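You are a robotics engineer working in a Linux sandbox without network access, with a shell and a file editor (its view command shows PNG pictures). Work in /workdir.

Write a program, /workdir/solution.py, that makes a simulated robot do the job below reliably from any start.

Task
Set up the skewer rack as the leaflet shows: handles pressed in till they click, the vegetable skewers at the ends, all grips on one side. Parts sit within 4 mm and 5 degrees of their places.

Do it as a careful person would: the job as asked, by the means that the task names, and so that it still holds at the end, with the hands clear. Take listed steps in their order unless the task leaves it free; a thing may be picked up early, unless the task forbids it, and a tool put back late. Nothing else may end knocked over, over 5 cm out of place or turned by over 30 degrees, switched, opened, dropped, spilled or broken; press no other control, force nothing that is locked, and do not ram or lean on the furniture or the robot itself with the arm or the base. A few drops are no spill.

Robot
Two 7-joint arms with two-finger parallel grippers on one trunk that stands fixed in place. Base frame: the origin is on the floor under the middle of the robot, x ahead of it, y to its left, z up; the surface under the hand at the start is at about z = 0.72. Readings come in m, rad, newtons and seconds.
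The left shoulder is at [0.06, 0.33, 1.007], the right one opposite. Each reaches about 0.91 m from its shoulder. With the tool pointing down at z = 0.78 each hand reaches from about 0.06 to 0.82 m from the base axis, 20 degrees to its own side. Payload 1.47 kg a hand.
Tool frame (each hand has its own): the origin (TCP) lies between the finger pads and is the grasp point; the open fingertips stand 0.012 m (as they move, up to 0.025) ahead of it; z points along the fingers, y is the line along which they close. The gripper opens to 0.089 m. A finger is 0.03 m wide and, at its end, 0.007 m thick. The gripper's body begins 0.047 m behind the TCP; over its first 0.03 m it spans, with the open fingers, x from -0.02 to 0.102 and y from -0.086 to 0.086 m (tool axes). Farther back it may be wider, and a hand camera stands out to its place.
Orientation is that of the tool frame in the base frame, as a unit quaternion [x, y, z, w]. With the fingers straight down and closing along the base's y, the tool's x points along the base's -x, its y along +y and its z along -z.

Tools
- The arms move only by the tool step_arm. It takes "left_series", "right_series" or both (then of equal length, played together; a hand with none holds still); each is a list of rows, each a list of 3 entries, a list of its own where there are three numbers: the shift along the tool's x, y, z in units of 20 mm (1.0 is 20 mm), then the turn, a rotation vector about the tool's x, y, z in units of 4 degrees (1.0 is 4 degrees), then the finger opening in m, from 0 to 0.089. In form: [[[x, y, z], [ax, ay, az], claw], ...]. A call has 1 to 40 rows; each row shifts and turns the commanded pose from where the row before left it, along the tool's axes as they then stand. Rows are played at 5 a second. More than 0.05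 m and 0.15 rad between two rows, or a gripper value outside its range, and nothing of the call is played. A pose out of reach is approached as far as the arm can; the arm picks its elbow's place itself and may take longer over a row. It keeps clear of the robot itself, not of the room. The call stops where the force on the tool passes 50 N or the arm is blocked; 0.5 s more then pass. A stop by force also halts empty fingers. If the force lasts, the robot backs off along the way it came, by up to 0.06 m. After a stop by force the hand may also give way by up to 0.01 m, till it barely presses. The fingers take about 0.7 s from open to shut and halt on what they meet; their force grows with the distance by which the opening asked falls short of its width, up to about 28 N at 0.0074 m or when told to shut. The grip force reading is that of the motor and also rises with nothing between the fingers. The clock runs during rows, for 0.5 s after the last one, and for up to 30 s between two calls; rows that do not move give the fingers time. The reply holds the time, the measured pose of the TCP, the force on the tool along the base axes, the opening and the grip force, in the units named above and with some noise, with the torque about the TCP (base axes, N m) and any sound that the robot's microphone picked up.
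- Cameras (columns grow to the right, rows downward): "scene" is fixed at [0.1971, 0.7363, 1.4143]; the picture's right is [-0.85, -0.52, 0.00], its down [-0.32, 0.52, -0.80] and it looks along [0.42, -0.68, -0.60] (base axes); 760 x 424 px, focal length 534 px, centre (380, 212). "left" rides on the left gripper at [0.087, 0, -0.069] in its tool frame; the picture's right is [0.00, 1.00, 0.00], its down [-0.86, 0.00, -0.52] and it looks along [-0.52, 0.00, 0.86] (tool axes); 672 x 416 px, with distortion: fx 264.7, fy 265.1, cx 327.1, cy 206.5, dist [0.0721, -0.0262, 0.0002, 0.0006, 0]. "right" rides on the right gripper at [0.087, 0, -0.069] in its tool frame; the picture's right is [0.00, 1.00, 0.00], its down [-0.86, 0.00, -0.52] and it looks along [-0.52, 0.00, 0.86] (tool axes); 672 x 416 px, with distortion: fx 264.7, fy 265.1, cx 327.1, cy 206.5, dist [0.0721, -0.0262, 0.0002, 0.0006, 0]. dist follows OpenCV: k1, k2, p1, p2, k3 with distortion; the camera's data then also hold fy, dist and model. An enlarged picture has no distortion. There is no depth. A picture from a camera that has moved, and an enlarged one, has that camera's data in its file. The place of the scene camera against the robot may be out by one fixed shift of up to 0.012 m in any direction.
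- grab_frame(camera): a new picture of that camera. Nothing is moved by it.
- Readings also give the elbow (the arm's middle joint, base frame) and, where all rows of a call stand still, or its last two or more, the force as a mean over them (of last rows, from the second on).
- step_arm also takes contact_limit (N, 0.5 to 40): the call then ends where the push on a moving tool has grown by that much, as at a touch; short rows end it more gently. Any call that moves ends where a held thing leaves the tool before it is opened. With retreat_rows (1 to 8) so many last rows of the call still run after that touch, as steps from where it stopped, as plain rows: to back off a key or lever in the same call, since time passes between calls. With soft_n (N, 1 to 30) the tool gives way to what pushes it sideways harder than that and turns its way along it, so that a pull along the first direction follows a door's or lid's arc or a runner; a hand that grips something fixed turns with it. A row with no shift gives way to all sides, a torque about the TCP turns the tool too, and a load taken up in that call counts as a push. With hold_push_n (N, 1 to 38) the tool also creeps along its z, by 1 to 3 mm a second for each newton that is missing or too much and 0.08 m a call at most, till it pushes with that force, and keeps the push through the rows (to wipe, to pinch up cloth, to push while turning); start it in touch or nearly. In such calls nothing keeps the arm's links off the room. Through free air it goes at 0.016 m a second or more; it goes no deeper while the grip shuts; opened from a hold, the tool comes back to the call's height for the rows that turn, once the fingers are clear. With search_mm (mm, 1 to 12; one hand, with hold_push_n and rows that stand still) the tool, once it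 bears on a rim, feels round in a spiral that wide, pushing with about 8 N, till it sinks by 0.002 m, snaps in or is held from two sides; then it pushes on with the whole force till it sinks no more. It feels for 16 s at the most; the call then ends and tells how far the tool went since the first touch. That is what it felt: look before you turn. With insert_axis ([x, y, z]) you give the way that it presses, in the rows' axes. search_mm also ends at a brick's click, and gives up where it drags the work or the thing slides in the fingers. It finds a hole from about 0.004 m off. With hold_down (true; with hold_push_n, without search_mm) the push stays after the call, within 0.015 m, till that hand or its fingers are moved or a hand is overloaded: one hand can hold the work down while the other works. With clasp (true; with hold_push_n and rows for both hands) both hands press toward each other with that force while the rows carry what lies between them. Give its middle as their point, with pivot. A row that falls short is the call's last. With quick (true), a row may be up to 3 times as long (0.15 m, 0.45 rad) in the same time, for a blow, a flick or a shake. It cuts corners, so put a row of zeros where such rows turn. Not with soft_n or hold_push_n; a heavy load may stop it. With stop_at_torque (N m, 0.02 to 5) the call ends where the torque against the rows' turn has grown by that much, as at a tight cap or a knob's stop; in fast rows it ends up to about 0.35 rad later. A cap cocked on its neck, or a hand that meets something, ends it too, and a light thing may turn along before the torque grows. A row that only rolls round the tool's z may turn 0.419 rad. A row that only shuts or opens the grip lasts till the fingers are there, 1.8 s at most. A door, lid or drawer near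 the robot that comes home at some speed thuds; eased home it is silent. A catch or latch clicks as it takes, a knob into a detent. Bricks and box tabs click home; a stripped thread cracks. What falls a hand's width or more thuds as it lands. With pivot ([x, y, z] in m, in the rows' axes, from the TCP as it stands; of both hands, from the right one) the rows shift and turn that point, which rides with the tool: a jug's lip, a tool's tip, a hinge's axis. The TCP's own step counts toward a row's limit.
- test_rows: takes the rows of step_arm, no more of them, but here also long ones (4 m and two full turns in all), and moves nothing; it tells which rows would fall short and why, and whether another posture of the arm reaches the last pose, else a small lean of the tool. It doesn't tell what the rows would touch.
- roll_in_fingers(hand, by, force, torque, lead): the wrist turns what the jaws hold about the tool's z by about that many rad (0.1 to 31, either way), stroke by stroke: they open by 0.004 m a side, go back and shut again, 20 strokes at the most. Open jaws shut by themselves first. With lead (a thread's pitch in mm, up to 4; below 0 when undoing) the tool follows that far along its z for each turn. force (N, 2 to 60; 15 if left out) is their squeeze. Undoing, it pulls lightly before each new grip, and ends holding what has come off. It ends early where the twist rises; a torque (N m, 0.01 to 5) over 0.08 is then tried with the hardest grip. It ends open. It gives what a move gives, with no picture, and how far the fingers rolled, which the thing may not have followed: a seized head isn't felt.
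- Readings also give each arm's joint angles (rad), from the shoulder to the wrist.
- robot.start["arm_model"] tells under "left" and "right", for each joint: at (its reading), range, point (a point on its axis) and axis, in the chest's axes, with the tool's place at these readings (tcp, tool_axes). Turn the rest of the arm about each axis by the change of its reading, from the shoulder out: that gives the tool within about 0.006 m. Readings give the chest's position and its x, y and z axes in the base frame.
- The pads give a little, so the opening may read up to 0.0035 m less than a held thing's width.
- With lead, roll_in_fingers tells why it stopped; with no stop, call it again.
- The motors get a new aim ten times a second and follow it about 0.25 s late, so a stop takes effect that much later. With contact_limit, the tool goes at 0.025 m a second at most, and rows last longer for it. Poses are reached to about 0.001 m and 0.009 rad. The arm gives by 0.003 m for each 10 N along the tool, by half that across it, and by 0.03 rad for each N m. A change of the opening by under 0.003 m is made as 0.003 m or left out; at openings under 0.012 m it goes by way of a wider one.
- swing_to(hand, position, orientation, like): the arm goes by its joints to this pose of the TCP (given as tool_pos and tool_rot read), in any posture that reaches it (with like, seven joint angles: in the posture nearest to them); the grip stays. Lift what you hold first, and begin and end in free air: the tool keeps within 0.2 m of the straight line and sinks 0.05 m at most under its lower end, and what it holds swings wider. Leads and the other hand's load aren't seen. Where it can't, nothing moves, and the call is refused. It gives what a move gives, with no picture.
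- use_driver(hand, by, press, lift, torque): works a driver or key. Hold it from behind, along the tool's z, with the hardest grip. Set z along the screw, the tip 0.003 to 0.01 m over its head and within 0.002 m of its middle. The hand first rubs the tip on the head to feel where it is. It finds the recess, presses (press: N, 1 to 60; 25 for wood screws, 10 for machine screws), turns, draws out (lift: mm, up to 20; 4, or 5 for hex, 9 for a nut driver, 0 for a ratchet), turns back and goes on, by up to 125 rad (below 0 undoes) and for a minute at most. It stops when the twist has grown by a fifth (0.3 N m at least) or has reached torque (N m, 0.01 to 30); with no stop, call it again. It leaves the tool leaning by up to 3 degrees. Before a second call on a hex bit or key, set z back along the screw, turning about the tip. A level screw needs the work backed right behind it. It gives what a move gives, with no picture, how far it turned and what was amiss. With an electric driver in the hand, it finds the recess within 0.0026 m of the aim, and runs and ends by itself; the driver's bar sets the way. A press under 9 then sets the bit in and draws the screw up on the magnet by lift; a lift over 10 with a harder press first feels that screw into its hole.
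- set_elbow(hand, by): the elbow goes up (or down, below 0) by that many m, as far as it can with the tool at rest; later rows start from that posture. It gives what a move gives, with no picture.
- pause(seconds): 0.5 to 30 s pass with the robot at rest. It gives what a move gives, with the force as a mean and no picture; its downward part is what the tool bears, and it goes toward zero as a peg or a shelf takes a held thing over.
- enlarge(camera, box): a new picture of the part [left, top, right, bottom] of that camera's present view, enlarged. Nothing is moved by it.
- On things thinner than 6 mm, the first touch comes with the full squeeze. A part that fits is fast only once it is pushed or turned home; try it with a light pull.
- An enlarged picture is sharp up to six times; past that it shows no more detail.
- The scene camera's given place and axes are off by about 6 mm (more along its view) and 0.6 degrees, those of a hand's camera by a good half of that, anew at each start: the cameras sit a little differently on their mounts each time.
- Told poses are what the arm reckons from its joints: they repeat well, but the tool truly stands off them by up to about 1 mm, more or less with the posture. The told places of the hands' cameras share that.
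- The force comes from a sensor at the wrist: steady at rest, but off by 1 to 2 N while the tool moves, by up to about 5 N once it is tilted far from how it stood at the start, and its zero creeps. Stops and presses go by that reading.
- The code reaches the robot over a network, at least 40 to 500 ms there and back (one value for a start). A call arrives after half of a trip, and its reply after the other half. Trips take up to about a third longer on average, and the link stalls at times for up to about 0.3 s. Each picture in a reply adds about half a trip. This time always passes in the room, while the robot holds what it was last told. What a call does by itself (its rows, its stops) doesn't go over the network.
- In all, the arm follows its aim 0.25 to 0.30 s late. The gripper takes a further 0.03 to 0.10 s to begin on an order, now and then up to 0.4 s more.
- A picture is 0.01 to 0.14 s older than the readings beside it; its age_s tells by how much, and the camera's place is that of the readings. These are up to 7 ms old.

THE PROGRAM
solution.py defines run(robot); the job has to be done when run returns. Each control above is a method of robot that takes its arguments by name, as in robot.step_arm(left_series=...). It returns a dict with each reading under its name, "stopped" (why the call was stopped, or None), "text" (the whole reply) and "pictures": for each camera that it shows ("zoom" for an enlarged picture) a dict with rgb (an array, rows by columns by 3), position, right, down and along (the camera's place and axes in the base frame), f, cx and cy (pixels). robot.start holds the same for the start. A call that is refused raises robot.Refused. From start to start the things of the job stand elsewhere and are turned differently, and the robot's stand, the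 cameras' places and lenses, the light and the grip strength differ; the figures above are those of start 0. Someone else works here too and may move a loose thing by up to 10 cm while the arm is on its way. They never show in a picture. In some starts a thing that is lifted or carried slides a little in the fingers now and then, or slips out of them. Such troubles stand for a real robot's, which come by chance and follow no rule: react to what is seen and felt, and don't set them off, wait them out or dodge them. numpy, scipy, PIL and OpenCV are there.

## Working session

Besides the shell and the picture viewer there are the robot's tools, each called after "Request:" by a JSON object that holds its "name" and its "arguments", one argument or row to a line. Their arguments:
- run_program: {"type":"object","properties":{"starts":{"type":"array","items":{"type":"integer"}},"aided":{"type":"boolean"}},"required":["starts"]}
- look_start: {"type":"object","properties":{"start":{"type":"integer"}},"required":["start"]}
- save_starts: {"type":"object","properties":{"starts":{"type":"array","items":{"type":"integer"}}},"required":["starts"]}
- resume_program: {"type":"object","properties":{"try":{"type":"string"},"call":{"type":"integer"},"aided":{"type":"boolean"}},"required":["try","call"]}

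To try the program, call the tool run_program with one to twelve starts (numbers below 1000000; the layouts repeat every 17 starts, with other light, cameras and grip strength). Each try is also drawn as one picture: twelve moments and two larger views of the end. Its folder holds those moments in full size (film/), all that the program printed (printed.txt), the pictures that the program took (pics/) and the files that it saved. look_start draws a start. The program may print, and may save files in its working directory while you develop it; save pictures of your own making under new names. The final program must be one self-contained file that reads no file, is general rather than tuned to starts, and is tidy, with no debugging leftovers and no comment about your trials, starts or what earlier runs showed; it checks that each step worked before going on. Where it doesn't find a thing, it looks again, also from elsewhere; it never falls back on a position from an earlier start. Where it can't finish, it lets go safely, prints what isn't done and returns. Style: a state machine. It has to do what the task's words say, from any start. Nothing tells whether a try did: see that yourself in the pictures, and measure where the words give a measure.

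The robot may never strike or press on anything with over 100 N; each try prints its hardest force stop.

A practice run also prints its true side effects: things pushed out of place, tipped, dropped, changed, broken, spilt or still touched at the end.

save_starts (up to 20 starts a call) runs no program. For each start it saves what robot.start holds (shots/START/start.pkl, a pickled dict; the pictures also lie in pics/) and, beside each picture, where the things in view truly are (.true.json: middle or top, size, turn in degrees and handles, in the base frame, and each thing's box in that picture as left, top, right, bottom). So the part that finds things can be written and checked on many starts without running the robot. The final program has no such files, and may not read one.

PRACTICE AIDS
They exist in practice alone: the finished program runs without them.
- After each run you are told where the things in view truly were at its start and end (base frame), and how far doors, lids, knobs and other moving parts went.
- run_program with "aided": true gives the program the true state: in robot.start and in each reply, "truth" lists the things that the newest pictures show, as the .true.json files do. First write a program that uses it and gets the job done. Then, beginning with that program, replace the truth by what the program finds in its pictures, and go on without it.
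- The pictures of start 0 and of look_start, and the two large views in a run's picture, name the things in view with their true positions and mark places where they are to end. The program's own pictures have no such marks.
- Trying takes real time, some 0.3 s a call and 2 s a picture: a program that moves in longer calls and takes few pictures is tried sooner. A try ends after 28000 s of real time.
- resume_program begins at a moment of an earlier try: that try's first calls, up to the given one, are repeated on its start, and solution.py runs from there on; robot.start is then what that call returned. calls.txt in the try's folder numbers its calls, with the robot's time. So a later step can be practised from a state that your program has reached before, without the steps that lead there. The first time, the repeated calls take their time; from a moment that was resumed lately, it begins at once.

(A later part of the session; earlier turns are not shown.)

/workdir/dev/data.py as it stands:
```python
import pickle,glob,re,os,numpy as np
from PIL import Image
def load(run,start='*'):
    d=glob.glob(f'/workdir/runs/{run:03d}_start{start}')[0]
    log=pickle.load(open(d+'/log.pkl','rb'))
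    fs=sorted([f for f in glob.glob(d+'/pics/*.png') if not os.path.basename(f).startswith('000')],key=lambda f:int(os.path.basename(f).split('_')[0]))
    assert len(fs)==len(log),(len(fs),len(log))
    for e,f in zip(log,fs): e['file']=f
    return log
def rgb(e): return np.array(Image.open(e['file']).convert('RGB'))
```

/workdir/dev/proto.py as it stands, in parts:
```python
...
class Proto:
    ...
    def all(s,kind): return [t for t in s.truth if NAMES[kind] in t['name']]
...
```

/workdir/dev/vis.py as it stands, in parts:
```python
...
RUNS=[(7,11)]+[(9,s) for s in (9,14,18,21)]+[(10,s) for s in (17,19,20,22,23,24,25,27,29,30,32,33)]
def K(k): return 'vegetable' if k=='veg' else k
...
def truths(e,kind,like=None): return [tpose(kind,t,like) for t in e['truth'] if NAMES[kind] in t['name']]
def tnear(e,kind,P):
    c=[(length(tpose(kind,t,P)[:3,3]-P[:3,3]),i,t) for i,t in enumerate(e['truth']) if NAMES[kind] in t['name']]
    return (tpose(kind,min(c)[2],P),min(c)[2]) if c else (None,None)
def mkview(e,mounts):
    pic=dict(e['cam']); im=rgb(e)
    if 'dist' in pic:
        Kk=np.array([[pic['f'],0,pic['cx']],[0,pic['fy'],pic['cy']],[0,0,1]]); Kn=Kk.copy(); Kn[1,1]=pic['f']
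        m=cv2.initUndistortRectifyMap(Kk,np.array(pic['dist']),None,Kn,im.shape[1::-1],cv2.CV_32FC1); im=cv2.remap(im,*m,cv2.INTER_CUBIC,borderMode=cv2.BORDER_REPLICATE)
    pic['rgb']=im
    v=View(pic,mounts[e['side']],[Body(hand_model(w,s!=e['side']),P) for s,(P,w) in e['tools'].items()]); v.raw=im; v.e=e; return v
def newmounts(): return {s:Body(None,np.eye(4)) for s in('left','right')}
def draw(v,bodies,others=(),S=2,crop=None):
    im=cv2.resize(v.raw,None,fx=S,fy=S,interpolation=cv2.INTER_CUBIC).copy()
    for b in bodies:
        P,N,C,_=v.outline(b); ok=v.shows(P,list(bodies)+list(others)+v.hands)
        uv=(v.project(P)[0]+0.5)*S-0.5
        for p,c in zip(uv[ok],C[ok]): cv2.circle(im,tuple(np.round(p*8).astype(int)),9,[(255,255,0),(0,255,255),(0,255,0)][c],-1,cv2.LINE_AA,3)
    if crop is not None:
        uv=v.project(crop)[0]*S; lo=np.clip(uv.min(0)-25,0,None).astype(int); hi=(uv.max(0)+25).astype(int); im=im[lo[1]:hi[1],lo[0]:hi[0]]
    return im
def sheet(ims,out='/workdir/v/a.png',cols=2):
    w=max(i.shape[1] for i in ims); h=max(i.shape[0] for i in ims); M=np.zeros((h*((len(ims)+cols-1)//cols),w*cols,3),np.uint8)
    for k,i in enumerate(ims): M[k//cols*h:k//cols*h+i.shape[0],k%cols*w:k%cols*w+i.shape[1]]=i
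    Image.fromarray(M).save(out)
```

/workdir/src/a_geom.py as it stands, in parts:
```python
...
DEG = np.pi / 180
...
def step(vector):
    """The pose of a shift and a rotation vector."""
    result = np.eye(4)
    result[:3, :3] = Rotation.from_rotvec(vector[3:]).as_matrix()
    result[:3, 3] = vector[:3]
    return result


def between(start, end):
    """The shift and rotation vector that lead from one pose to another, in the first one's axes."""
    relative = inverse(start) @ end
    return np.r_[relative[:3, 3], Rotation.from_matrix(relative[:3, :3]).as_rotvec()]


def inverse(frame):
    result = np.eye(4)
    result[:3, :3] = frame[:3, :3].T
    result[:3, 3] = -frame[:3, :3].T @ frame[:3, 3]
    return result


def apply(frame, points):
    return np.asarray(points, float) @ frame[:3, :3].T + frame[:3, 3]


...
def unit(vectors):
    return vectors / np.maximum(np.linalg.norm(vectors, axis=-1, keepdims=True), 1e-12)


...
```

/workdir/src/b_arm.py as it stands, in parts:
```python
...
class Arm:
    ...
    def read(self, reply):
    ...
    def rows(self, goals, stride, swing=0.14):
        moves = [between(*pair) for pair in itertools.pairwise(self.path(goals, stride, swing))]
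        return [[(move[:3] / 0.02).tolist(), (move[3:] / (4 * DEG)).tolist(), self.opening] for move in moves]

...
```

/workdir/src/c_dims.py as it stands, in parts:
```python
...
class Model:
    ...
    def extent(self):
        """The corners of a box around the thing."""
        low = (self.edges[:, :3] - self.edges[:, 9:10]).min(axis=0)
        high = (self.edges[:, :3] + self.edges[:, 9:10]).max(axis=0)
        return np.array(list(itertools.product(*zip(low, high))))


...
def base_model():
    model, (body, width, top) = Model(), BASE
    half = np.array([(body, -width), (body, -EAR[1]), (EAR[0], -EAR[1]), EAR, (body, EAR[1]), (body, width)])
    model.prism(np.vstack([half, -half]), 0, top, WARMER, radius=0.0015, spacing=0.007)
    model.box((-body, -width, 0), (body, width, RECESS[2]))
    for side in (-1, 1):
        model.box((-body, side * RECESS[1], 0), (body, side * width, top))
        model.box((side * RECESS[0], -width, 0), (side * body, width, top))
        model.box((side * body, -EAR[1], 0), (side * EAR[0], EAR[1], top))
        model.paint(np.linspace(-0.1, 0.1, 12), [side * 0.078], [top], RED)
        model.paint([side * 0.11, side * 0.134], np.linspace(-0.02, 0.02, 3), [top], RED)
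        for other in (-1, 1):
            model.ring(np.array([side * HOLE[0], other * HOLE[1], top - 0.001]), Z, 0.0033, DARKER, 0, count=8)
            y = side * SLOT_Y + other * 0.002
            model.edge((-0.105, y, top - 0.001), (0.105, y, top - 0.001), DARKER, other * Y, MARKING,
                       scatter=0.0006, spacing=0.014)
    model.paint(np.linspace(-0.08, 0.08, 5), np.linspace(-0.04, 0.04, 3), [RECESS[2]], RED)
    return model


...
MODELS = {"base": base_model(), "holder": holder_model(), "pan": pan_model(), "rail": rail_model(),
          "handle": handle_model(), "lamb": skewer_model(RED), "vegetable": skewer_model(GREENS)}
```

View /workdir/v/a.png

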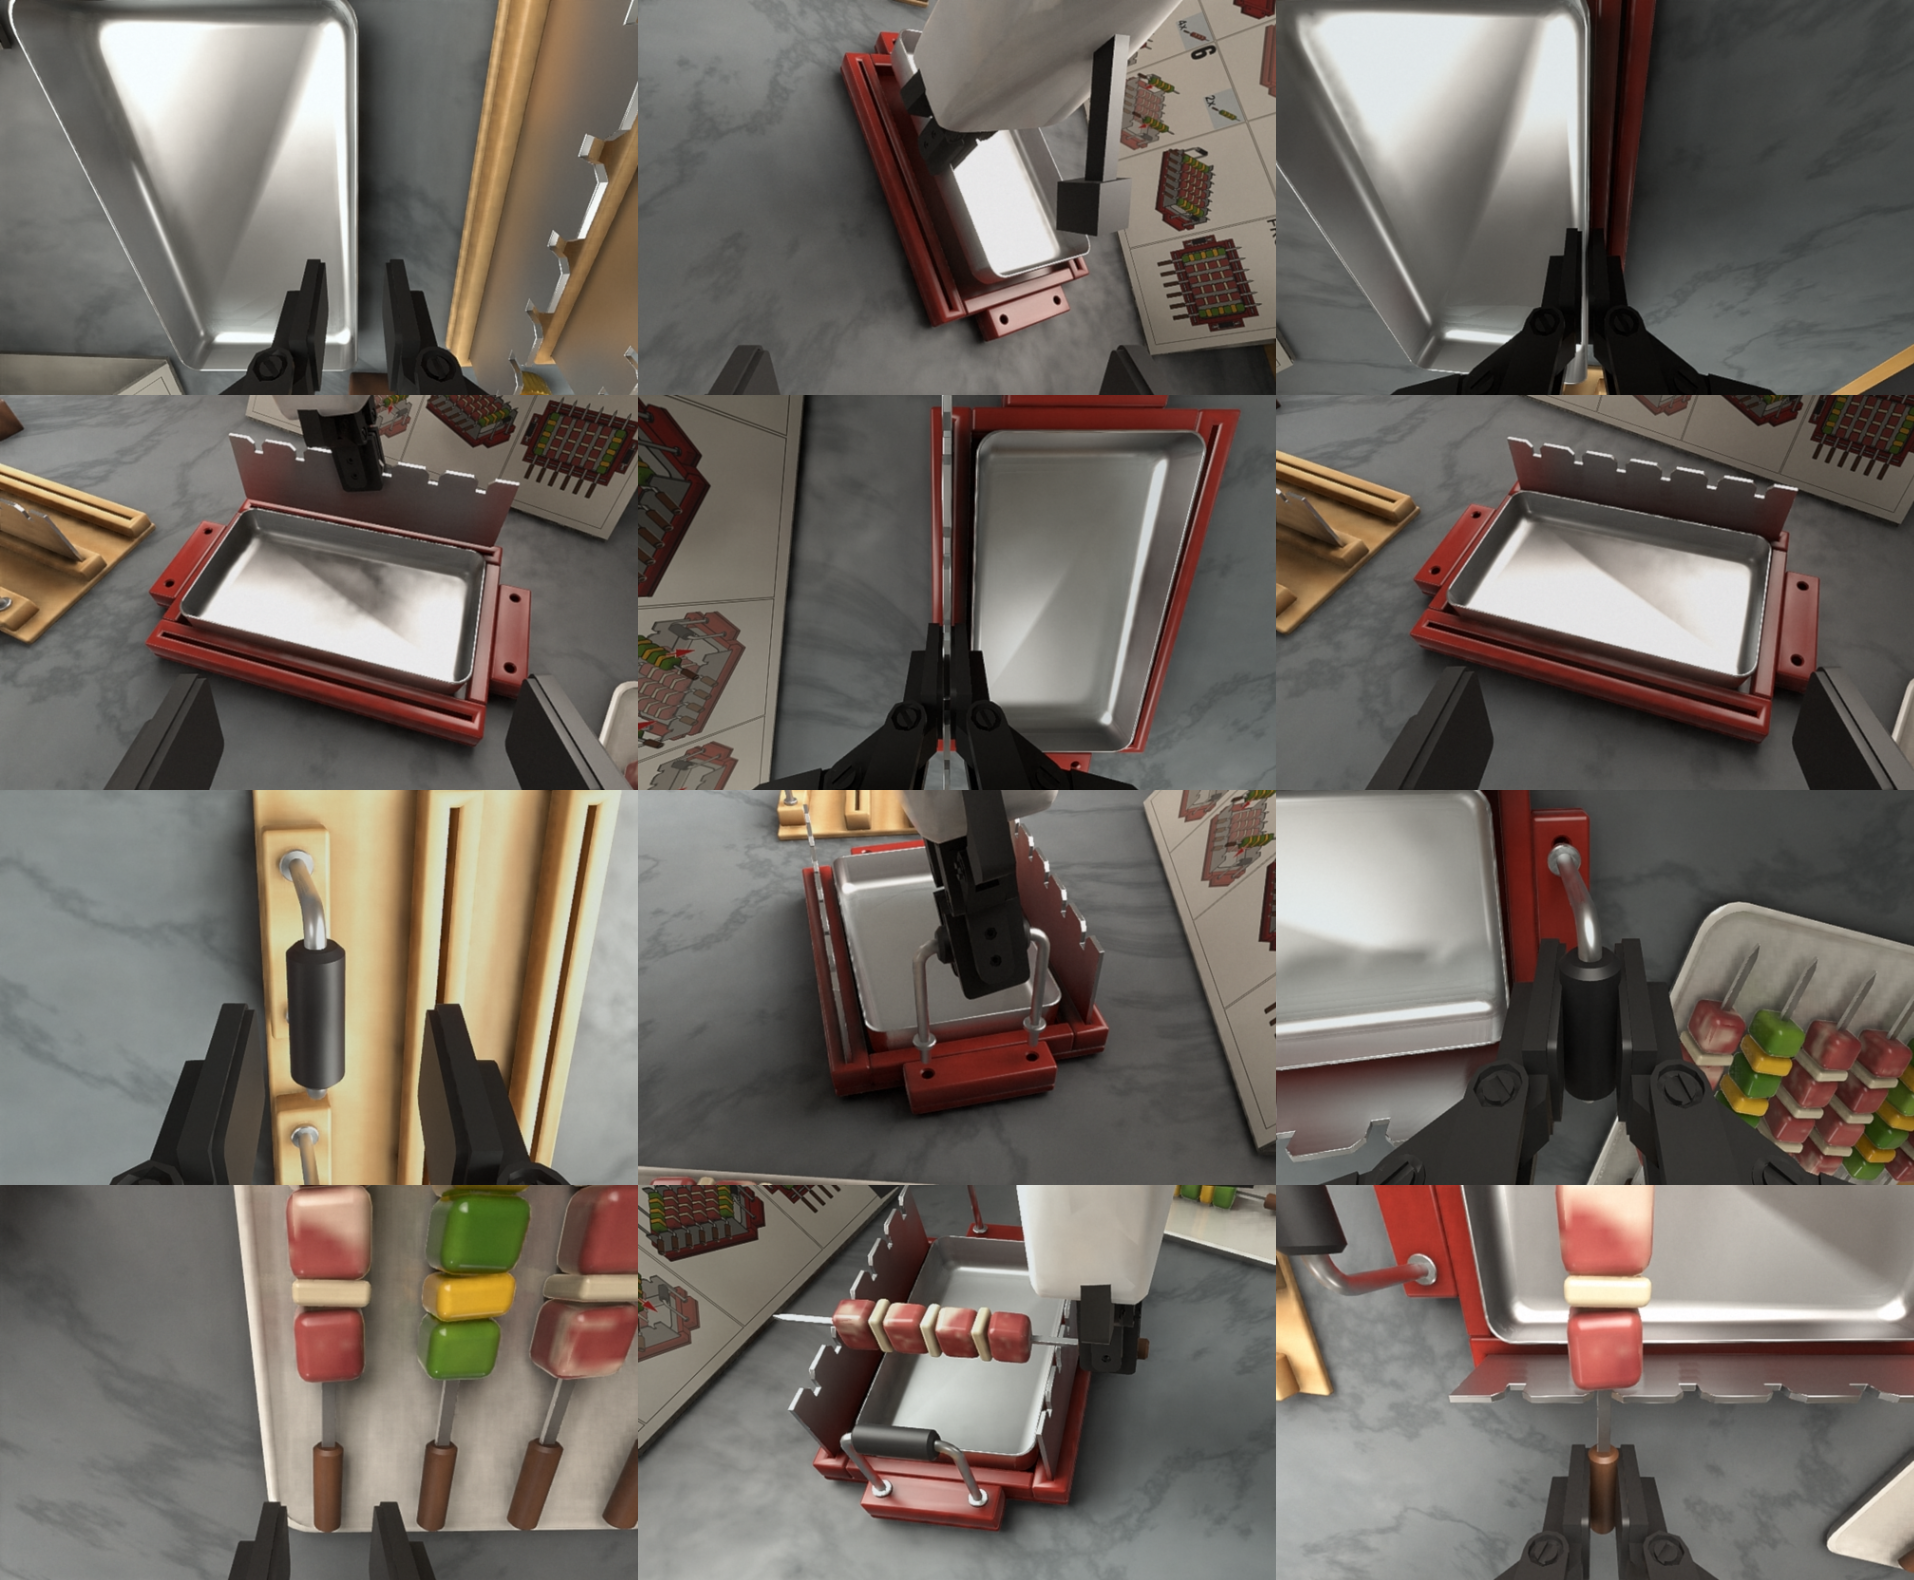

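```bash
cd /workdir && python - <<'E'
import re
s=open('src/c_dims.py').read()
s=s.replace("top - 0.001]), Z, 0.0033","top - 0.0008]), Z, 0.0033").replace("(-0.105, y, top - 0.001), (0.105, y, top - 0.001)","(-0.105, y, top - 0.0008), (0.105, y, top - 0.0008)")
open('src/c_dims.py','w').write(s)
E
cat > src/d1_view.py <<'E'
# ------------------------------------------------------------------------------------- pictures

def doubt(shift, turn):
    """How far a pose may be off along and about its three axes, from millimetres and degrees."""
    return np.maximum(np.r_[np.ones(3) * shift / 1000, np.ones(3) * turn * DEG], 1e-6)


SURE = doubt(0, 0)


class Body:
    """A thing, where it is believed to be, and how far that may be off, turning about a pivot."""

    def __init__(self, model, frame, spread=SURE, pivot=(0, 0, 0)):
        self.model, self.pose, self.guess = model, frame, frame
        self.spread, self.pivot = spread, pose(*pivot)

    def corners(self):
        return apply(self.pose, self.model.extent())

    def departure(self):
        return between(self.guess @ self.pivot, self.pose @ self.pivot)

    def move(self, vector):
        self.pose = self.pose @ self.pivot @ step(vector) @ inverse(self.pivot)

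    def leverage(self, points, normals):
        """How far each kind of move carries the points along their normals."""
        local = inverse(self.pose @ self.pivot)
        normals = normals @ local[:3, :3].T
        return np.c_[normals, np.cross(apply(local, points), normals)]


def hidden(points, eye, bodies):
    """Which of the points lie behind a box of the bodies, seen from the eye."""
    result = np.zeros(len(points), bool)
    for body in bodies:
        local = inverse(body.pose)
        starts, end = apply(local, points)[:, None], apply(local, eye)
        rays = np.where(abs(end - starts) < 1e-9, 1e-9, end - starts)
        enter = (body.model.boxes[:, 0] + 0.0009 - starts) / rays
        leave = (body.model.boxes[:, 1] - 0.0009 - starts) / rays
        first, last = np.minimum(enter, leave).max(axis=2), np.maximum(enter, leave).min(axis=2)
        result |= (np.maximum(first, 0) < np.minimum(last, 1)).any(axis=1)
    return result


def ramp(values, low, high):
    return np.clip((values - low) / (high - low), 0, 1)


def blurred(image, sigma):
    return cv2.GaussianBlur(image, (0, 0), sigma)


def slopes(image):
    return np.dstack([cv2.Sobel(image, cv2.CV_32F, 1, 0), cv2.Sobel(image, cv2.CV_32F, 0, 1)]) / 8


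def sample(image, pixels):
    """The image's values at a table of pixels; nothing outside it."""
    return np.atleast_3d(cv2.remap(image, pixels.astype(np.float32), None, cv2.INTER_LINEAR))


class View:
    """A picture without distortion, the camera that took it, and the hands that may be in the way."""

    def __init__(self, picture, mount, hands):
        self.told = np.eye(4)
        self.told[:3, :3] = Rotation.from_matrix(np.c_[picture["right"], picture["down"], picture["along"]]).as_matrix()
        self.told[:3, 3] = picture["position"]
        self.mount, self.slip, self.hands = mount, Body(None, np.eye(4)), hands
        self.focal, self.centre = picture["f"], np.array([picture["cx"], picture["cy"]])
        self.rgb = blurred(np.asarray(picture["rgb"], np.float32) / 255, 0.7)
        self.size = np.array(self.rgb.shape[1::-1])
        total = self.rgb.sum(axis=2)
        self.darkness = -np.sqrt(total)
        self.warmth = 2 * (self.rgb[..., 0] - self.rgb[..., 2]) / (total + 0.25)
        self.slopes = np.dstack([slopes(self.warmth), slopes(self.darkness)])
        self.cache = {}

    @property
    def pose(self):
        """The told pose, corrected for how the camera sits and for how the arm stood."""
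        return self.told @ self.mount.pose @ self.slip.pose

    def project(self, points):
        """The pixels of the points, and the size of a pixel there."""
        local = apply(inverse(self.pose), points)
        size = np.maximum(local[..., 2], 1e-3) / self.focal
        return local[..., :2] / size[..., None] + self.centre, size

    def shows(self, points, bodies):
        pixels, size = self.project(points)
        inside = ((pixels > 3) & (pixels < self.size - 4)).all(axis=1) & (size * self.focal > 0.02)
        inside[inside] = ~hidden(points[inside], self.pose[:3, 3], [*bodies, *self.hands])
        return inside

    def outline(self, body):
        """The points of a body's edges that face the right way, their outward normals, cues and scatters."""
        edges, turn = body.model.edges, body.pose[:3, :3].T
        axes, tangents = apply(body.pose, edges[:, :3]), edges[:, 3:6] @ turn
        across = np.cross(tangents, unit(self.pose[:3, 3] - axes))
        clear = np.tile(np.linalg.norm(across, axis=1) > 0.25, 2)
        edges, axes, normals = np.tile(edges, (2, 1)), np.tile(axes, (2, 1)), unit(np.vstack([across, -across]))
        keep = clear & (np.sum(normals * (edges[:, 6:9] @ turn), axis=1) > edges[:, 10] - 1e-3)
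        return (axes + edges[:, 9:10] * normals)[keep], normals[keep], edges[keep, 11].astype(int), edges[keep, 12]

    def directions(self, normals):
        """The normals of edges as they lie in the picture."""
        return unit(normals @ self.pose[:3, :2])

    def measure(self, body, bodies, reach):
        """Looks across a body's visible outline for the nearest clear edges.

        Gives the outline's points and normals, the edges' distances and clearness, and the noise.
        """
        outline = self.outline(body)
        points, normals, cues, scatter = (values[self.shows(outline[0], bodies)] for values in outline)
        if not len(points):
            return points, normals, scatter, scatter, scatter
        pixel = self.project(points)[1]
        noise = np.hypot(scatter, 0.5 * pixel)
        stride = np.maximum(reach, 3 * noise) / 12
        steps = np.arange(-13, 14)
        values = sample(self.slopes, self.project(points[:, None] + (stride[:, None] * steps)[..., None] * normals[:, None])[0])
        direction = self.directions(normals)[:, None]
        warmer, darker = -np.sum(values[..., :2] * direction, axis=2), -np.sum(values[..., 2:] * direction, axis=2)
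        response = np.choose(cues[:, None], [np.hypot(warmer, darker), warmer, darker])
        before, middle, after = response[:, :-2], response[:, 1:-1], response[:, 2:]
        peaks = np.where((middle >= before) & (middle > after), np.maximum(middle, 0), 0)
        best = np.arange(len(points)), np.argmax(np.sqrt(peaks) * np.exp(-(steps[1:-1] / 10) ** 2), axis=1)
        fraction = (after - before)[best] / np.maximum(2 * (2 * middle - before - after)[best], 1e-9)
        distance = (steps[1:-1][best[1]] + np.clip(fraction, -0.5, 0.5)) * stride
        return points, normals, distance, ramp(peaks[best], 0.006, 0.025), noise
E
cat > src/d2_fit.py <<'E'
# -------------------------------------------------------------------------------------- fitting

EDGE_KINSHIP = 8.0    # so many neighbouring points of an edge tell no more than one


def fit(views, bodies, others=(), reaches=(0.003, 0.002, 0.001, 0.001)):
    """Moves the bodies and cameras, within their doubts, till the outlines lie on the pictures' edges."""
    cameras = [part for view in views for part in (view.mount, view.slip)]
    unknowns = [body for body in dict.fromkeys([*bodies, *cameras]) if body.spread.max() > SURE.max()]
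    columns = {body: slice(6 * index, 6 * index + 6) for index, body in enumerate(unknowns)}
    spread = np.concatenate([body.spread for body in unknowns])
    for reach in reaches:
        tables = []
        for view, body in itertools.product(views, bodies):
            points, normals, distance, clearness, noise = view.measure(body, [*bodies, *others], reach)
            rates = np.zeros((len(points), len(spread)))
            if body in columns:
                rates[:, columns[body]] = body.leverage(points, normals)
            for part in (view.mount, view.slip):
                if part in columns:
                    rates[:, columns[part]] = -Body(None, view.pose).leverage(points, normals)
            tables.append((rates * spread, distance, clearness, noise))
        rates, distance, clearness, noise = map(np.concatenate, zip(*tables))
        departure = np.concatenate([body.departure() for body in unknowns]) / spread
        change = np.zeros(len(spread))
        for slack in reach * np.array([1.0, 0.5, 0.25, 0.12]):
            misfit = (distance - rates @ change) / np.maximum(1.5 * noise, slack)
            weights = clearness / (1 + misfit ** 2) ** 2 / noise ** 2 / EDGE_KINSHIP
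            knowledge = rates.T @ (rates * weights[:, None]) + np.eye(len(spread))
            change = np.linalg.solve(knowledge, rates.T @ (weights * distance) - departure)
        for body in unknowns:
            body.move((change * spread)[columns[body]])


def support(views, body, others=()):
    """The share of a body's visible outline that lies on edges, and the share of it that is visible."""
    found = visible = whole = 0
    for view in views:
        _, _, distance, clearness, noise = view.measure(body, [body, *others], 0.001)
        found += np.sum(clearness * (abs(distance) < 2 * noise))
        visible += len(noise)
        whole = max(whole, len(view.outline(body)[0]))
    return found / max(visible, 1), visible / max(whole, 1)
E
python - <<'E'
s=open('/workdir/dev/vis.py').read()
s=s.replace("list(bodies)+list(others)+v.hands","list(bodies)+list(others)")
open('/workdir/dev/vis.py','w').write(s)
E
cat > dev/c1.py <<'E'
from vis import *
import pickle
out={}
for r in RUNS:
    L=load(*r); E=[e for e in L if e['tag']=='calib']; m=newmounts()
    for b in m.values(): b.spread=doubt((3,3,4),0.5)
    V=[mkview(e,m) for e in E]; T=E[0]['base']; t0=time.time()
    base=Body(MODELS['base'],T,doubt((20,20,0.5),(0.05,0.05,10)))
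    for v in V: v.slip.spread=doubt(0.4,0.08)
    fit(V,[base],reaches=(0.008,0.006,0.004,0.003,0.002,0.001,0.001))
    d=between(T,base.pose)
    sc=np.r_[[1000]*3,[1/DEG]*3]
    print(r,'z %.3f'%T[2,3],(d*sc)[[0,1,2,5]],'L',m['left'].departure()*sc,'R',m['right'].departure()*sc,'sup',np.array([support([v],base)[0] for v in V]),'slip %.2f'%(np.sqrt(np.mean([(v.slip.departure()/v.slip.spread)**2 for v in V]))),'%.1fs'%(time.time()-t0))
    out[r]=({s:b.pose for s,b in m.items()},base.pose)
    if r==(10,17): sheet([draw(v,[base],S=1.4) for v in V[:4]])
pickle.dump(out,open('mounts.pkl','wb'))
E
cd dev && python c1.py
```

```text
(7, 11) z 0.720 [ 0.5   0.89  0.08 -0.34] L [ 0.39  0.38 -1.52  0.18  0.24  0.06] R [ 1.34 -1.77 -3.96 -0.29  0.05  0.11] sup [0.97 1.   0.99 0.96 1.   1.  ] slip 0.29 0.2s
(9, 9) z 0.720 [-1.04  0.3   0.13 -0.13] L [ 0.55  2.62  2.98 -0.1   0.23  0.1 ] R [ 0.61 -1.95  3.3  -0.35  0.08 -0.18] sup [0.99 0.99 0.97 0.98 0.98 0.96] slip 0.41 0.2s
(9, 14) z 0.720 [ 1.1  -0.35 -0.39 -0.21] L [-0.45  0.32 -9.57 -0.01 -0.25  0.33] R [ 0.08 -2.46 -0.82 -0.01  0.35 -0.05] sup [0.97 1.   0.95 0.96 0.98 0.98] slip 0.44 0.2s
(9, 18) z 0.720 [ 1.25  1.18  0.12 -0.42] L [-1.26 -0.18 -2.16  0.12 -0.18  0.14] R [ -4.04   0.93 -10.25  -0.18  -0.19  -0.02] sup [0.98 0.98 0.99 0.98 0.97 0.97] slip 0.70 0.2s
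(9, 21) z 0.720 [-0.08 -0.35 -0.11 -0.54] L [-2.9   1.87  4.34  0.07 -0.08 -0.08] R [ 1.93 -0.01 -0.26 -0.26 -0.1  -0.22] sup [0.91 0.93 0.97 0.95 0.97 0.95] slip 0.37 0.2s
(10, 17) z 0.720 [ 0.7  -0.27 -0.25  0.41] L [ 0.3  -0.54 -2.68 -0.23  0.15 -0.05] R [-1.82  1.04 -1.47 -0.11 -0.19 -0.04] sup [0.97 0.98 0.98 1.   0.98 0.95] slip 0.41 0.2s
(10, 19) z 0.720 [ 0.24  0.1  -0.18  0.26] L [-1.9  -1.47  0.01 -0.14 -0.06 -0.12] R [ -1.17   0.95 -10.02  -0.15  -0.16   0.23] sup [0.98 1.   0.96 0.97 1.   0.97] slip 0.27 0.2s
(10, 20) z 0.720 [0.31 1.07 0.21 0.03] L [ 0.75 -1.43  4.95 -0.33  0.11 -0.03] R [ 0.34  1.42  0.19 -0.14 -0.09  0.24] sup [0.97 0.99 0.97 0.98 0.98 0.98] slip 0.40 0.2s
(10, 22) z 0.720 [ 1.28 -0.4   0.1  -0.15] L [-1.65 -0.12  4.44 -0.23 -0.1  -0.11] R [-0.77  0.69 -7.   -0.26 -0.14  0.1 ] sup [0.99 0.99 0.97 0.97 0.99 0.95] slip 0.34 0.2s
(10, 23) z 0.720 [ 0.87  0.52 -0.02  0.14] L [ 4.53 -0.85  0.3   0.28 -0.28 -0.33] R [-0.27 -0.9   3.85  0.13 -0.02  0.01] sup [0.45 0.32 0.39 0.97 0.98 0.99] slip 0.31 0.2s
(10, 24) z 0.720 [-0.08  0.05  0.01  0.05] L [-1.07 -0.09 -1.43  0.   -0.02  0.17] R [ 2.53  0.1  -0.78  0.25 -0.2  -0.61] sup [0.94 1.   0.96 0.55 0.5  0.4 ] slip 0.52 0.2s
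(10, 25) z 0.720 [-0.34  0.79  0.03  0.43] L [ 0.1   6.9  -5.44 -0.4   0.28 -0.28] R [-0.55  2.62  4.6  -0.24 -0.27  0.03] sup [0.97 0.98 0.99 0.92 0.97 0.98] slip 0.56 0.2s
(10, 27) z 0.720 [ 0.22 -0.01  0.19  0.09] L [-1.63  0.62 -1.03 -0.47  0.14  0.08] R [-0.16 -2.25  1.52 -0.13  0.23 -0.07] sup [0.97 0.97 0.98 0.97 0.97 0.96] slip 0.48 0.2s
(10, 29) z 0.720 [ 0.6   0.35  0.08 -0.22] L [ 1.19  3.11  2.16 -0.32  0.45  0.29] R [ 2.61  0.61  1.79  0.08 -0.07 -0.18] sup [0.97 0.99 0.96 0.94 0.98 0.99] slip 0.40 0.2s
(10, 30) z 0.720 [-0.9  -0.18 -0.18  0.01] L [ 1.07 -0.95 -4.09  0.1   0.21 -0.25] R [ 1.37 -1.22  4.64  0.04 -0.05  0.05] sup [0.96 0.94 0.98 0.98 0.99 0.96] slip 0.44 0.2s
(10, 32) z 0.720 [ 0.69  0.27 -0.39 -0.27] L [ 1.85  1.31 -2.53  0.34  0.03  0.23] R [ 0.99 -0.53  3.45 -0.06  0.07 -0.04] sup [0.91 0.96 0.95 0.93 0.97 0.93] slip 0.50 0.3s
(10, 33) z 0.720 [-0.4  -1.16  0.    0.4 ] L [ 2.73 -2.71 -1.95  0.2   0.25  0.05] R [ 0.7   0.57  0.46 -0.04  0.35  0.06] sup [0.97 0.99 1.   0.96 0.99 0.99] slip 0.27 0.2s
```

View /workdir/v/a.png

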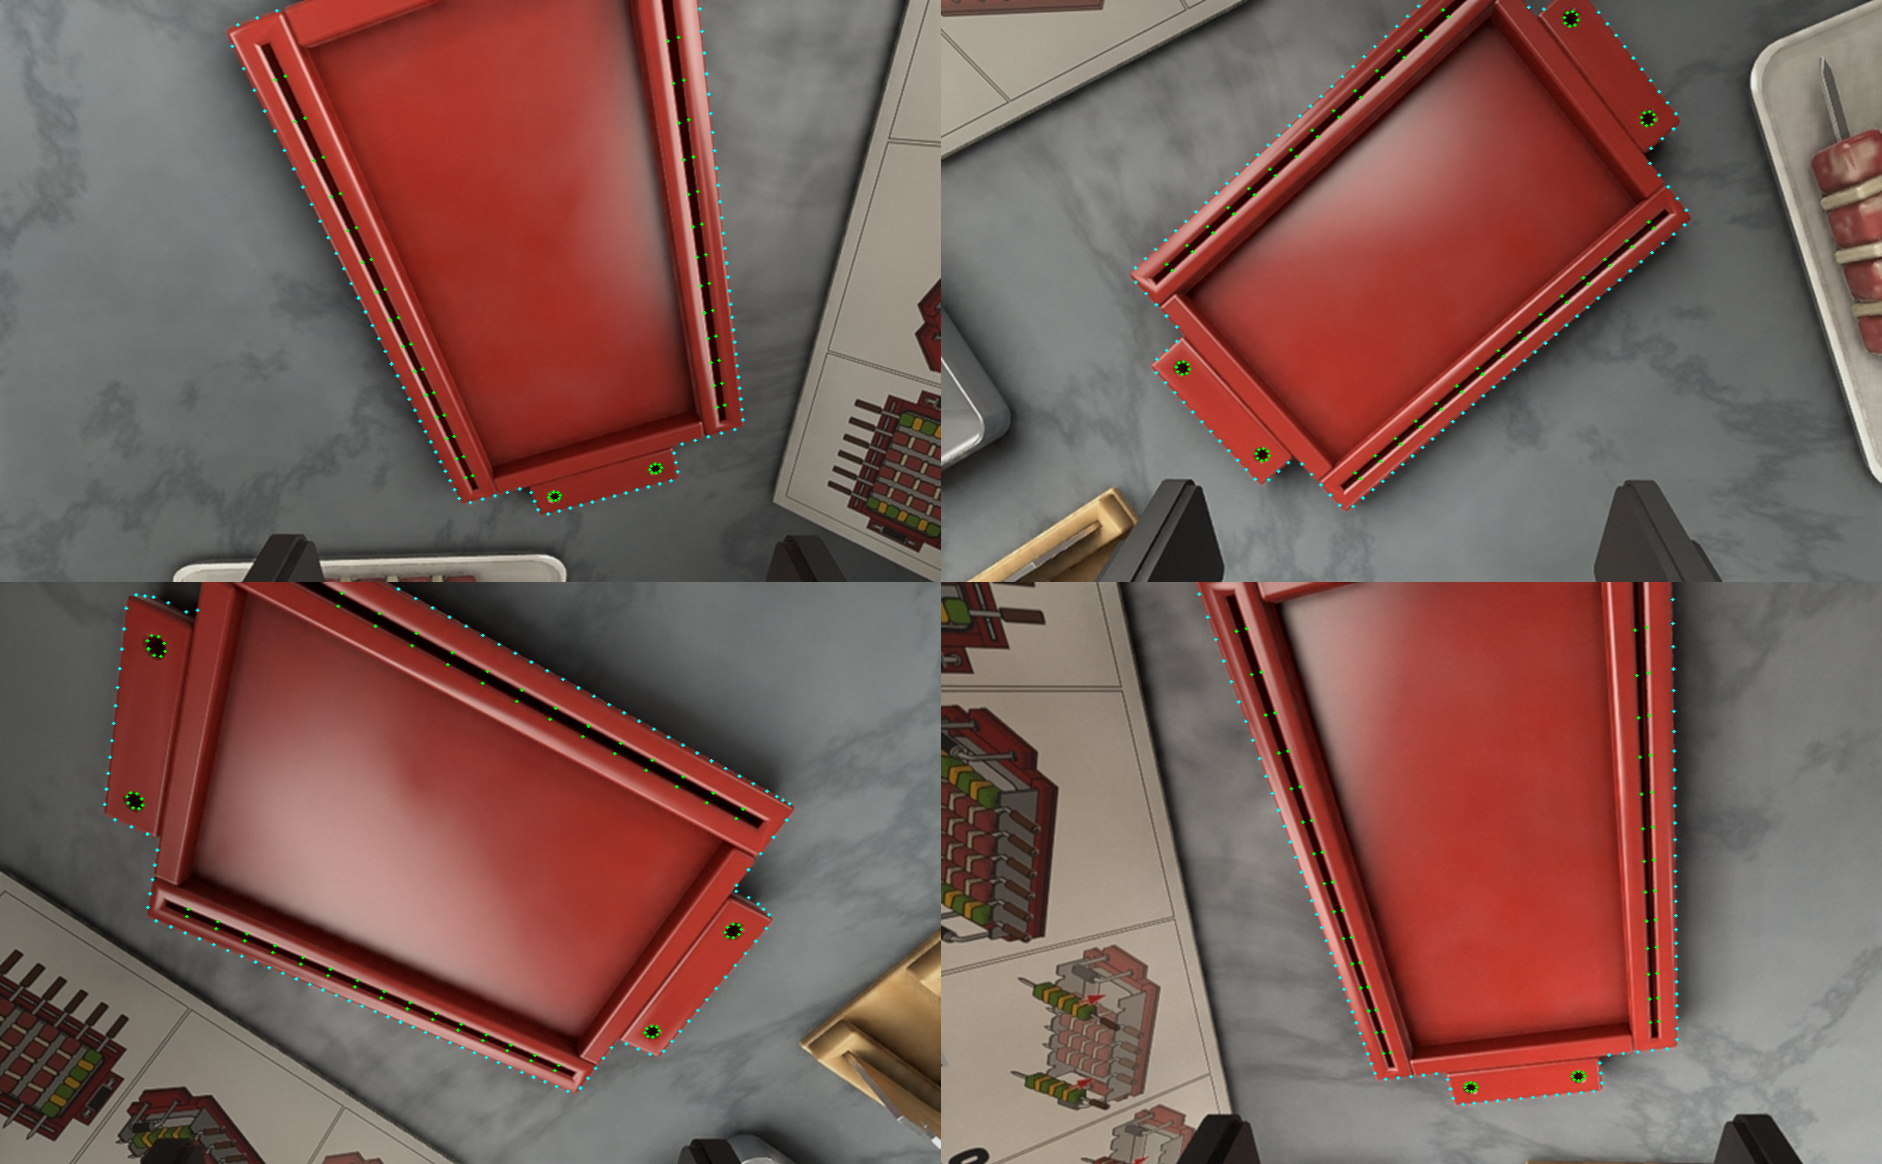

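```bash
cd /workdir/dev && python - <<'E'
from vis import *
M=pickle.load(open('mounts.pkl','rb')); ims=[]
for r,idx in (((10,23),(0,1)),((10,24),(3,4))):
    L=load(*r); E=[e for e in L if e['tag']=='calib']; m={s:Body(None,P) for s,P in M[r][0].items()}
    for i in idx:
        v=mkview(E[i],m); b=Body(MODELS['base'],M[r][1]); ims.append(draw(v,[b],S=1.2))
        p,n,d,c,no=v.measure(b,[b],0.001); print(r,np.mean(c),np.mean(abs(d)<2*no),np.percentile(v.warmth,[5,25,50,75,95]))
sheet(ims)
E
```

```text
(10, 23) 0.5056318842559704 0.4855769230769231 [-0.02  0.01  0.13  0.76  0.85]
(10, 23) 0.4572719100382725 0.37572254335260113 [-0.02 -0.    0.02  0.61  0.81]
(10, 24) 0.5157068913814015 0.5072463768115942 [-0.01  0.    0.25  0.73  0.83]
(10, 24) 0.5623707408800939 0.6063829787234043 [-0.01  0.    0.07  0.41  0.8 ]
```

View /workdir/v/a.png

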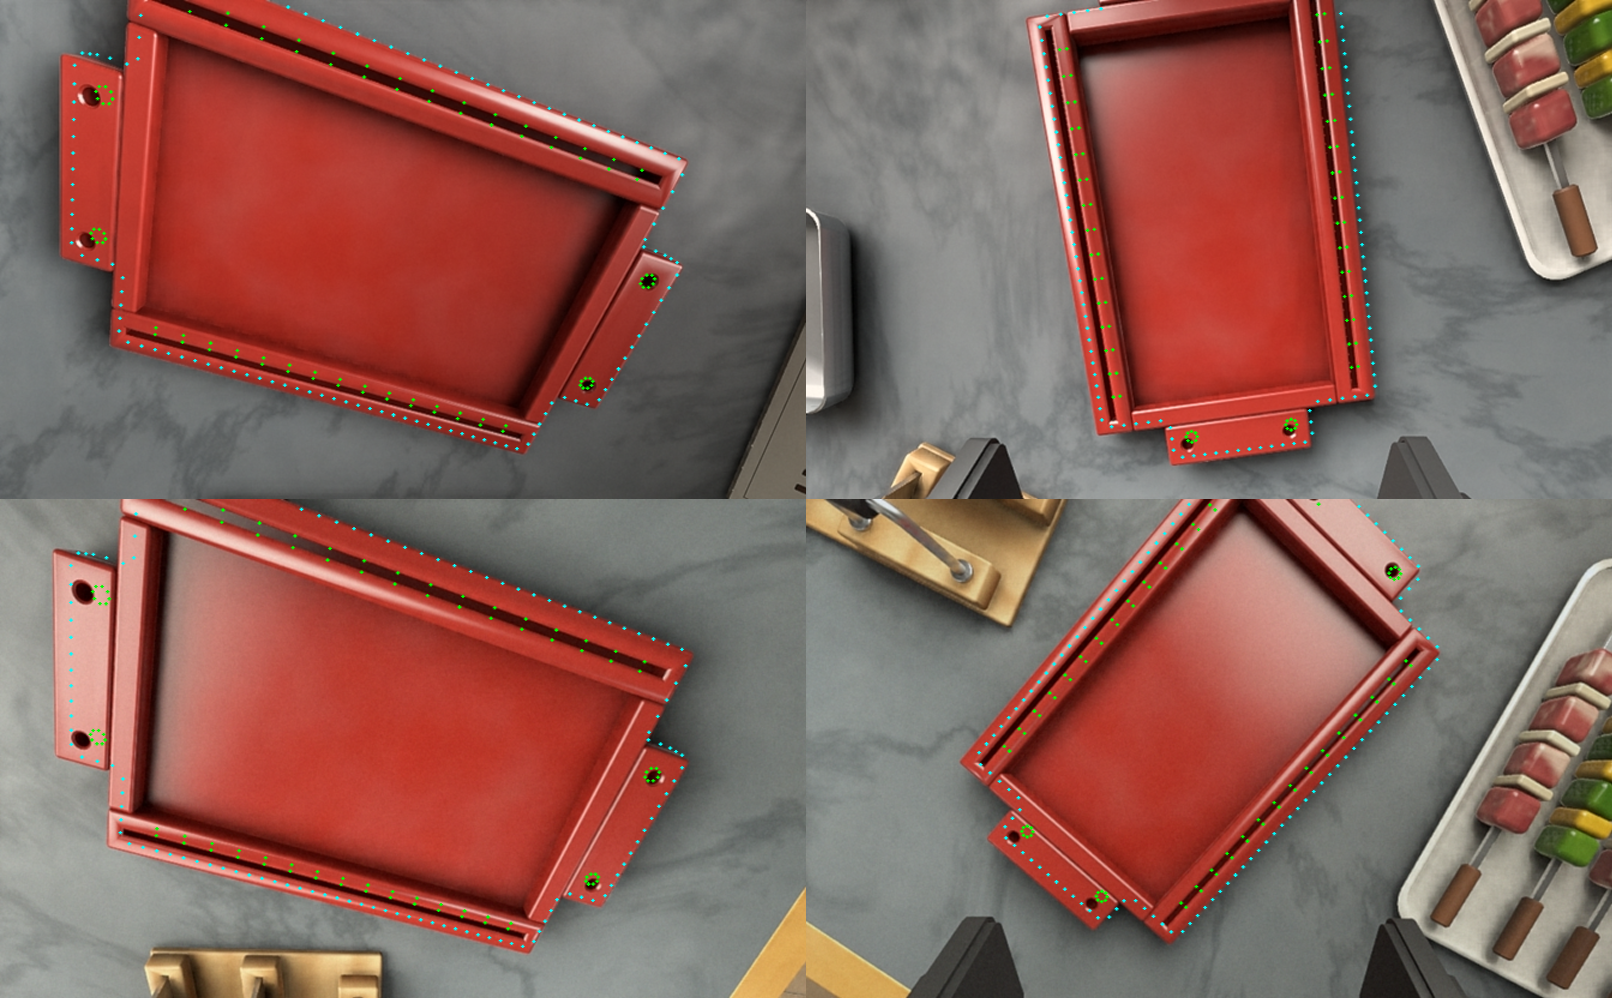

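```bash
cd /workdir && python - <<'E'
s=open('src/d1_view.py').read()
old=s[s.index("        stride = np.maximum(reach, 3 * noise) / 12"):]
new='''        reach = np.maximum(reach, 3 * noise)
        count = int(np.clip(1.4 * np.max(reach / pixel), 6, 60))
        steps, stride = np.arange(-count - 1, count + 2), reach / count
        values = sample(self.slopes, self.project(points[:, None] + (stride[:, None] * steps)[..., None] * normals[:, None])[0])
        direction = self.directions(normals)[:, None]
        warmer, darker = -np.sum(values[..., :2] * direction, axis=2), -np.sum(values[..., 2:] * direction, axis=2)
        response = np.choose(cues[:, None], [np.hypot(warmer, darker), warmer, darker])
        before, middle, after = response[:, :-2], response[:, 1:-1], response[:, 2:]
        peaks = np.where((middle >= before) & (middle > after), np.maximum(middle, 0), 0)
        best = np.arange(len(points)), np.argmax(np.sqrt(peaks) * np.exp(-(steps[1:-1] / count) ** 2), axis=1)
        fraction = (after - before)[best] / np.maximum(2 * (2 * middle - before - after)[best], 1e-9)
        distance = (steps[1:-1][best[1]] + np.clip(fraction, -0.5, 0.5)) * stride
        return points, normals, distance, ramp(peaks[best], 0.006, 0.025), noise
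'''
open('src/d1_view.py','w').write(s.replace(old,new))
s=open('dev/c1.py').read()
s=s.replace("doubt((3,3,4),0.5)","doubt((3,3,8),0.4)").replace("(0.008,0.006,0.004,0.003,0.002,0.001,0.001)","(0.018,0.012,0.008,0.005,0.003,0.002,0.001,0.001)")
open('dev/c1.py','w').write(s)
E
cd dev && python c1.py | cut -c1-190 | sed -n '3,4p;10,12p'
cat > r1.py <<'E'
# per-edge mean residual of the base model after calibration
from vis import *
M=pickle.load(open('mounts.pkl','rb')); rows=[]
for r in RUNS:
    L=load(*r); E=[e for e in L if e['tag']=='calib']; m={s:Body(None,P,doubt((3,3,8),0.4)) for s,P in M[r][0].items()}
    V=[mkview(e,m) for e in E]; b=Body(MODELS['base'],M[r][1],doubt((20,20,0.3),(0.05,0.05,10)))
    for v in V: v.slip.spread=doubt(0.4,0.08)
    fit(V,[b],reaches=(0.001,)*2)
    for v in V:
        p,n,d,c,no=v.measure(b,[b],0.001); q=apply(inverse(b.pose),p); nn=n@b.pose[:3,:3]
        rows.append(np.c_[q,nn,d,c])
R=np.vstack(rows); R=R[R[:,7]>0.5]; x,y,z=abs(R[:,0]),abs(R[:,1]),R[:,2]
hole=(np.hypot(x-.128,y-.03)<.005); slot=(abs(y-.071)<.003)&(x<.107)&(z>.02)
G={'hole':hole,'slot_in':slot&(y<.071),'slot_out':slot&(y>.071)}
for nm,mk in {'side':(y>.079)&(x<.113),'end':(abs(x-.116)<.002)&(y>.044)&(y<.079),'earside':(abs(y-.042)<.002)&(x>.118)&(x<.137),'earend':(x>.137)&(y<.039)}.items():
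    G[nm+'_top']=mk&(z>.019); G[nm+'_low']=mk&(z<.003)
for k,mk in G.items():
    s=f'{k:12s} n={mk.sum():5d} med {np.median(R[mk,6])*1e3:5.2f} sd {R[mk,6].std()*1e3:4.2f} | by nz:'
    for lo,hi in((-1,-.5),(-.5,-.2),(-.2,0),(0,.2),(.2,.5),(.5,1)):
        mm=mk&(R[:,5]>lo)&(R[:,5]<=hi); s+=' %5.2f'%(np.median(R[mm,6])*1e3) if mm.sum()>10 else '     .'
    print(s)
E
python r1.py
```

```text
(9, 14) z 0.720 [ 1.07 -0.35 -0.3  -0.17] L [-0.55  0.3  -9.72 -0.03 -0.22  0.29] R [ 0.22 -2.39 -0.88 -0.01  0.33 -0.09] sup [0.97 1.   0.95 0.95 0.98 0.98] slip 0.45 0.2s
(9, 18) z 0.720 [ 1.22  1.18  0.24 -0.38] L [-1.32 -0.21 -2.32  0.11 -0.16  0.12] R [ -4.28   0.92 -10.41  -0.19  -0.14  -0.04] sup [0.99 0.98 0.99 0.98 0.97 0.98] slip 0.69 0.2s
(10, 23) z 0.720 [ 0.86  0.93 -0.08  0.35] L [ 4.73 -3.4   5.54  0.4   0.1   0.18] R [-0.36 -0.94  3.96  0.13  0.04 -0.17] sup [0.99 0.99 0.95 0.96 0.98 0.96] slip 0.33 0.2s
(10, 24) z 0.720 [-0.22  0.42  0.07 -0.02] L [-1.02 -0.03 -1.57  0.   -0.05  0.22] R [ 3.96 -2.17  6.73  0.41  0.16 -0.33] sup [0.94 1.   0.96 0.94 0.98 0.99] slip 0.39 0.2s
(10, 25) z 0.720 [-0.35  0.8   0.05  0.39] L [ 0.21  7.05 -5.46 -0.37  0.25 -0.24] R [-0.69  2.74  4.65 -0.22 -0.26  0.07] sup [0.97 0.99 0.99 0.92 0.99 0.98] slip 0.56 0.2s
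hole         n= 2561 med -0.10 sd 0.38 | by nz: -0.29 -0.10 -0.03 -0.09 -0.10 -0.04
slot_in      n= 2896 med -0.19 sd 0.28 | by nz: -0.13 -0.22 -0.13 -0.26     .     .
slot_out     n= 2882 med -0.34 sd 0.26 | by nz:     .     . -0.20 -0.29 -0.37 -0.43
side_top     n= 6019 med -0.03 sd 0.24 | by nz:     .     .     . -0.01 -0.03 -0.08
side_low     n=  108 med -0.26 sd 0.42 | by nz:     .     . -0.26     .     .     .
end_top      n= 1553 med  0.11 sd 0.44 | by nz:     .     .     .  0.20  0.13  0.07
end_low      n=    5 med -0.14 sd 0.25 | by nz:     .     .     .     .     .     .
earside_top  n=  725 med  0.12 sd 0.35 | by nz:     .     .     .  0.13  0.11     .
earside_low  n=   95 med -0.29 sd 0.55 | by nz:     .     . -0.26     .     .     .
earend_top   n= 1862 med  0.06 sd 0.33 | by nz:     .     .     .     .  0.08  0.02
earend_low   n=    0 med   nan sd  nan | by nz:     .     .     .     .     .     .
numpy/_core/fromnumeric.py:3860: RuntimeWarning: Mean of empty slice.
  return _methods._mean(a, axis=axis, dtype=dtype,
numpy/_core/_methods.py:144: RuntimeWarning: invalid value encountered in scalar divide
  ret = ret.dtype.type(ret / rcount)
numpy/_core/_methods.py:222: RuntimeWarning: Degrees of freedom <= 0 for slice
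  ret = _var(a, axis=axis, dtype=dtype, out=out, ddof=ddof,
numpy/_core/_methods.py:180: RuntimeWarning: invalid value encountered in divide
  arrmean = um.true_divide(arrmean, div, out=arrmean,
numpy/_core/_methods.py:214: RuntimeWarning: invalid value encountered in scalar divide
  ret = ret.dtype.type(ret / rcount)
```

```bash
cd /workdir && sed -i 's/other \* 0.002$/other * 0.00175/' src/c_dims.py && cd dev && python c1.py >/dev/null && cat >> vis.py <<'E'
SC=np.r_[[1000]*3,[1/DEG]*3]
def cal(r):
    M=pickle.load(open('/workdir/dev/mounts.pkl','rb')); return {s:Body(None,P) for s,P in M[r][0].items()},M[r][1]
E
cat > v3.py <<'E'
from vis import *
r=(10,int(sys.argv[1])); L=load(*r); m,B=cal(r); ims=[]
seen=set()
for i,e in enumerate(L):
    if e['tag']=='pick40' and L[i-1]['tag']=='pick110':
        k=K(e['kind'])
        if k in seen: continue
        seen.add(k)
        V=[mkview(L[i-1],m),mkview(e,m)]; T=tnear(e,k,e['part'])[0]
        b=Body(MODELS[k],T,doubt((3,3,1),(1,1,2))); bs=[b]
        if k=='rail':
            h=Body(MODELS['holder'],truths(L[3],'holder')[0],doubt((3,3,.3),(.1,.1,2))); bs.append(h)
        fit(V,bs); print(k,b.departure()*SC,[np.round(support([v],b,bs[1:]),2) for v in V])
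        ims.append(draw(V[1],bs,S=1.4))
        if k=='rail': ims.append(draw(V[0],bs,S=1.4))
sheet(ims)
E
python v3.py 19
```

```text
pan [ 0.57  0.18  0.26  0.21 -0.21  0.33] [array([0.99, 0.93]), array([0.93, 0.69])]
rail [-0.21  0.36  0.05  0.2   0.02 -0.33] [array([0.99, 0.73]), array([0.96, 0.7 ])]
handle [-0.51 -0.28  0.1  -0.2  -0.37 -0.15] [array([0.82, 0.66]), array([0.82, 0.68])]
lamb [ 1.84 -0.24 -0.18  0.    0.06  0.12] [array([0.83, 0.67]), array([0.88, 0.65])]
vegetable [-0.83 -0.75 -0.13  0.02  0.11 -0.03] [array([0.84, 0.69]), array([0.79, 0.65])]
```

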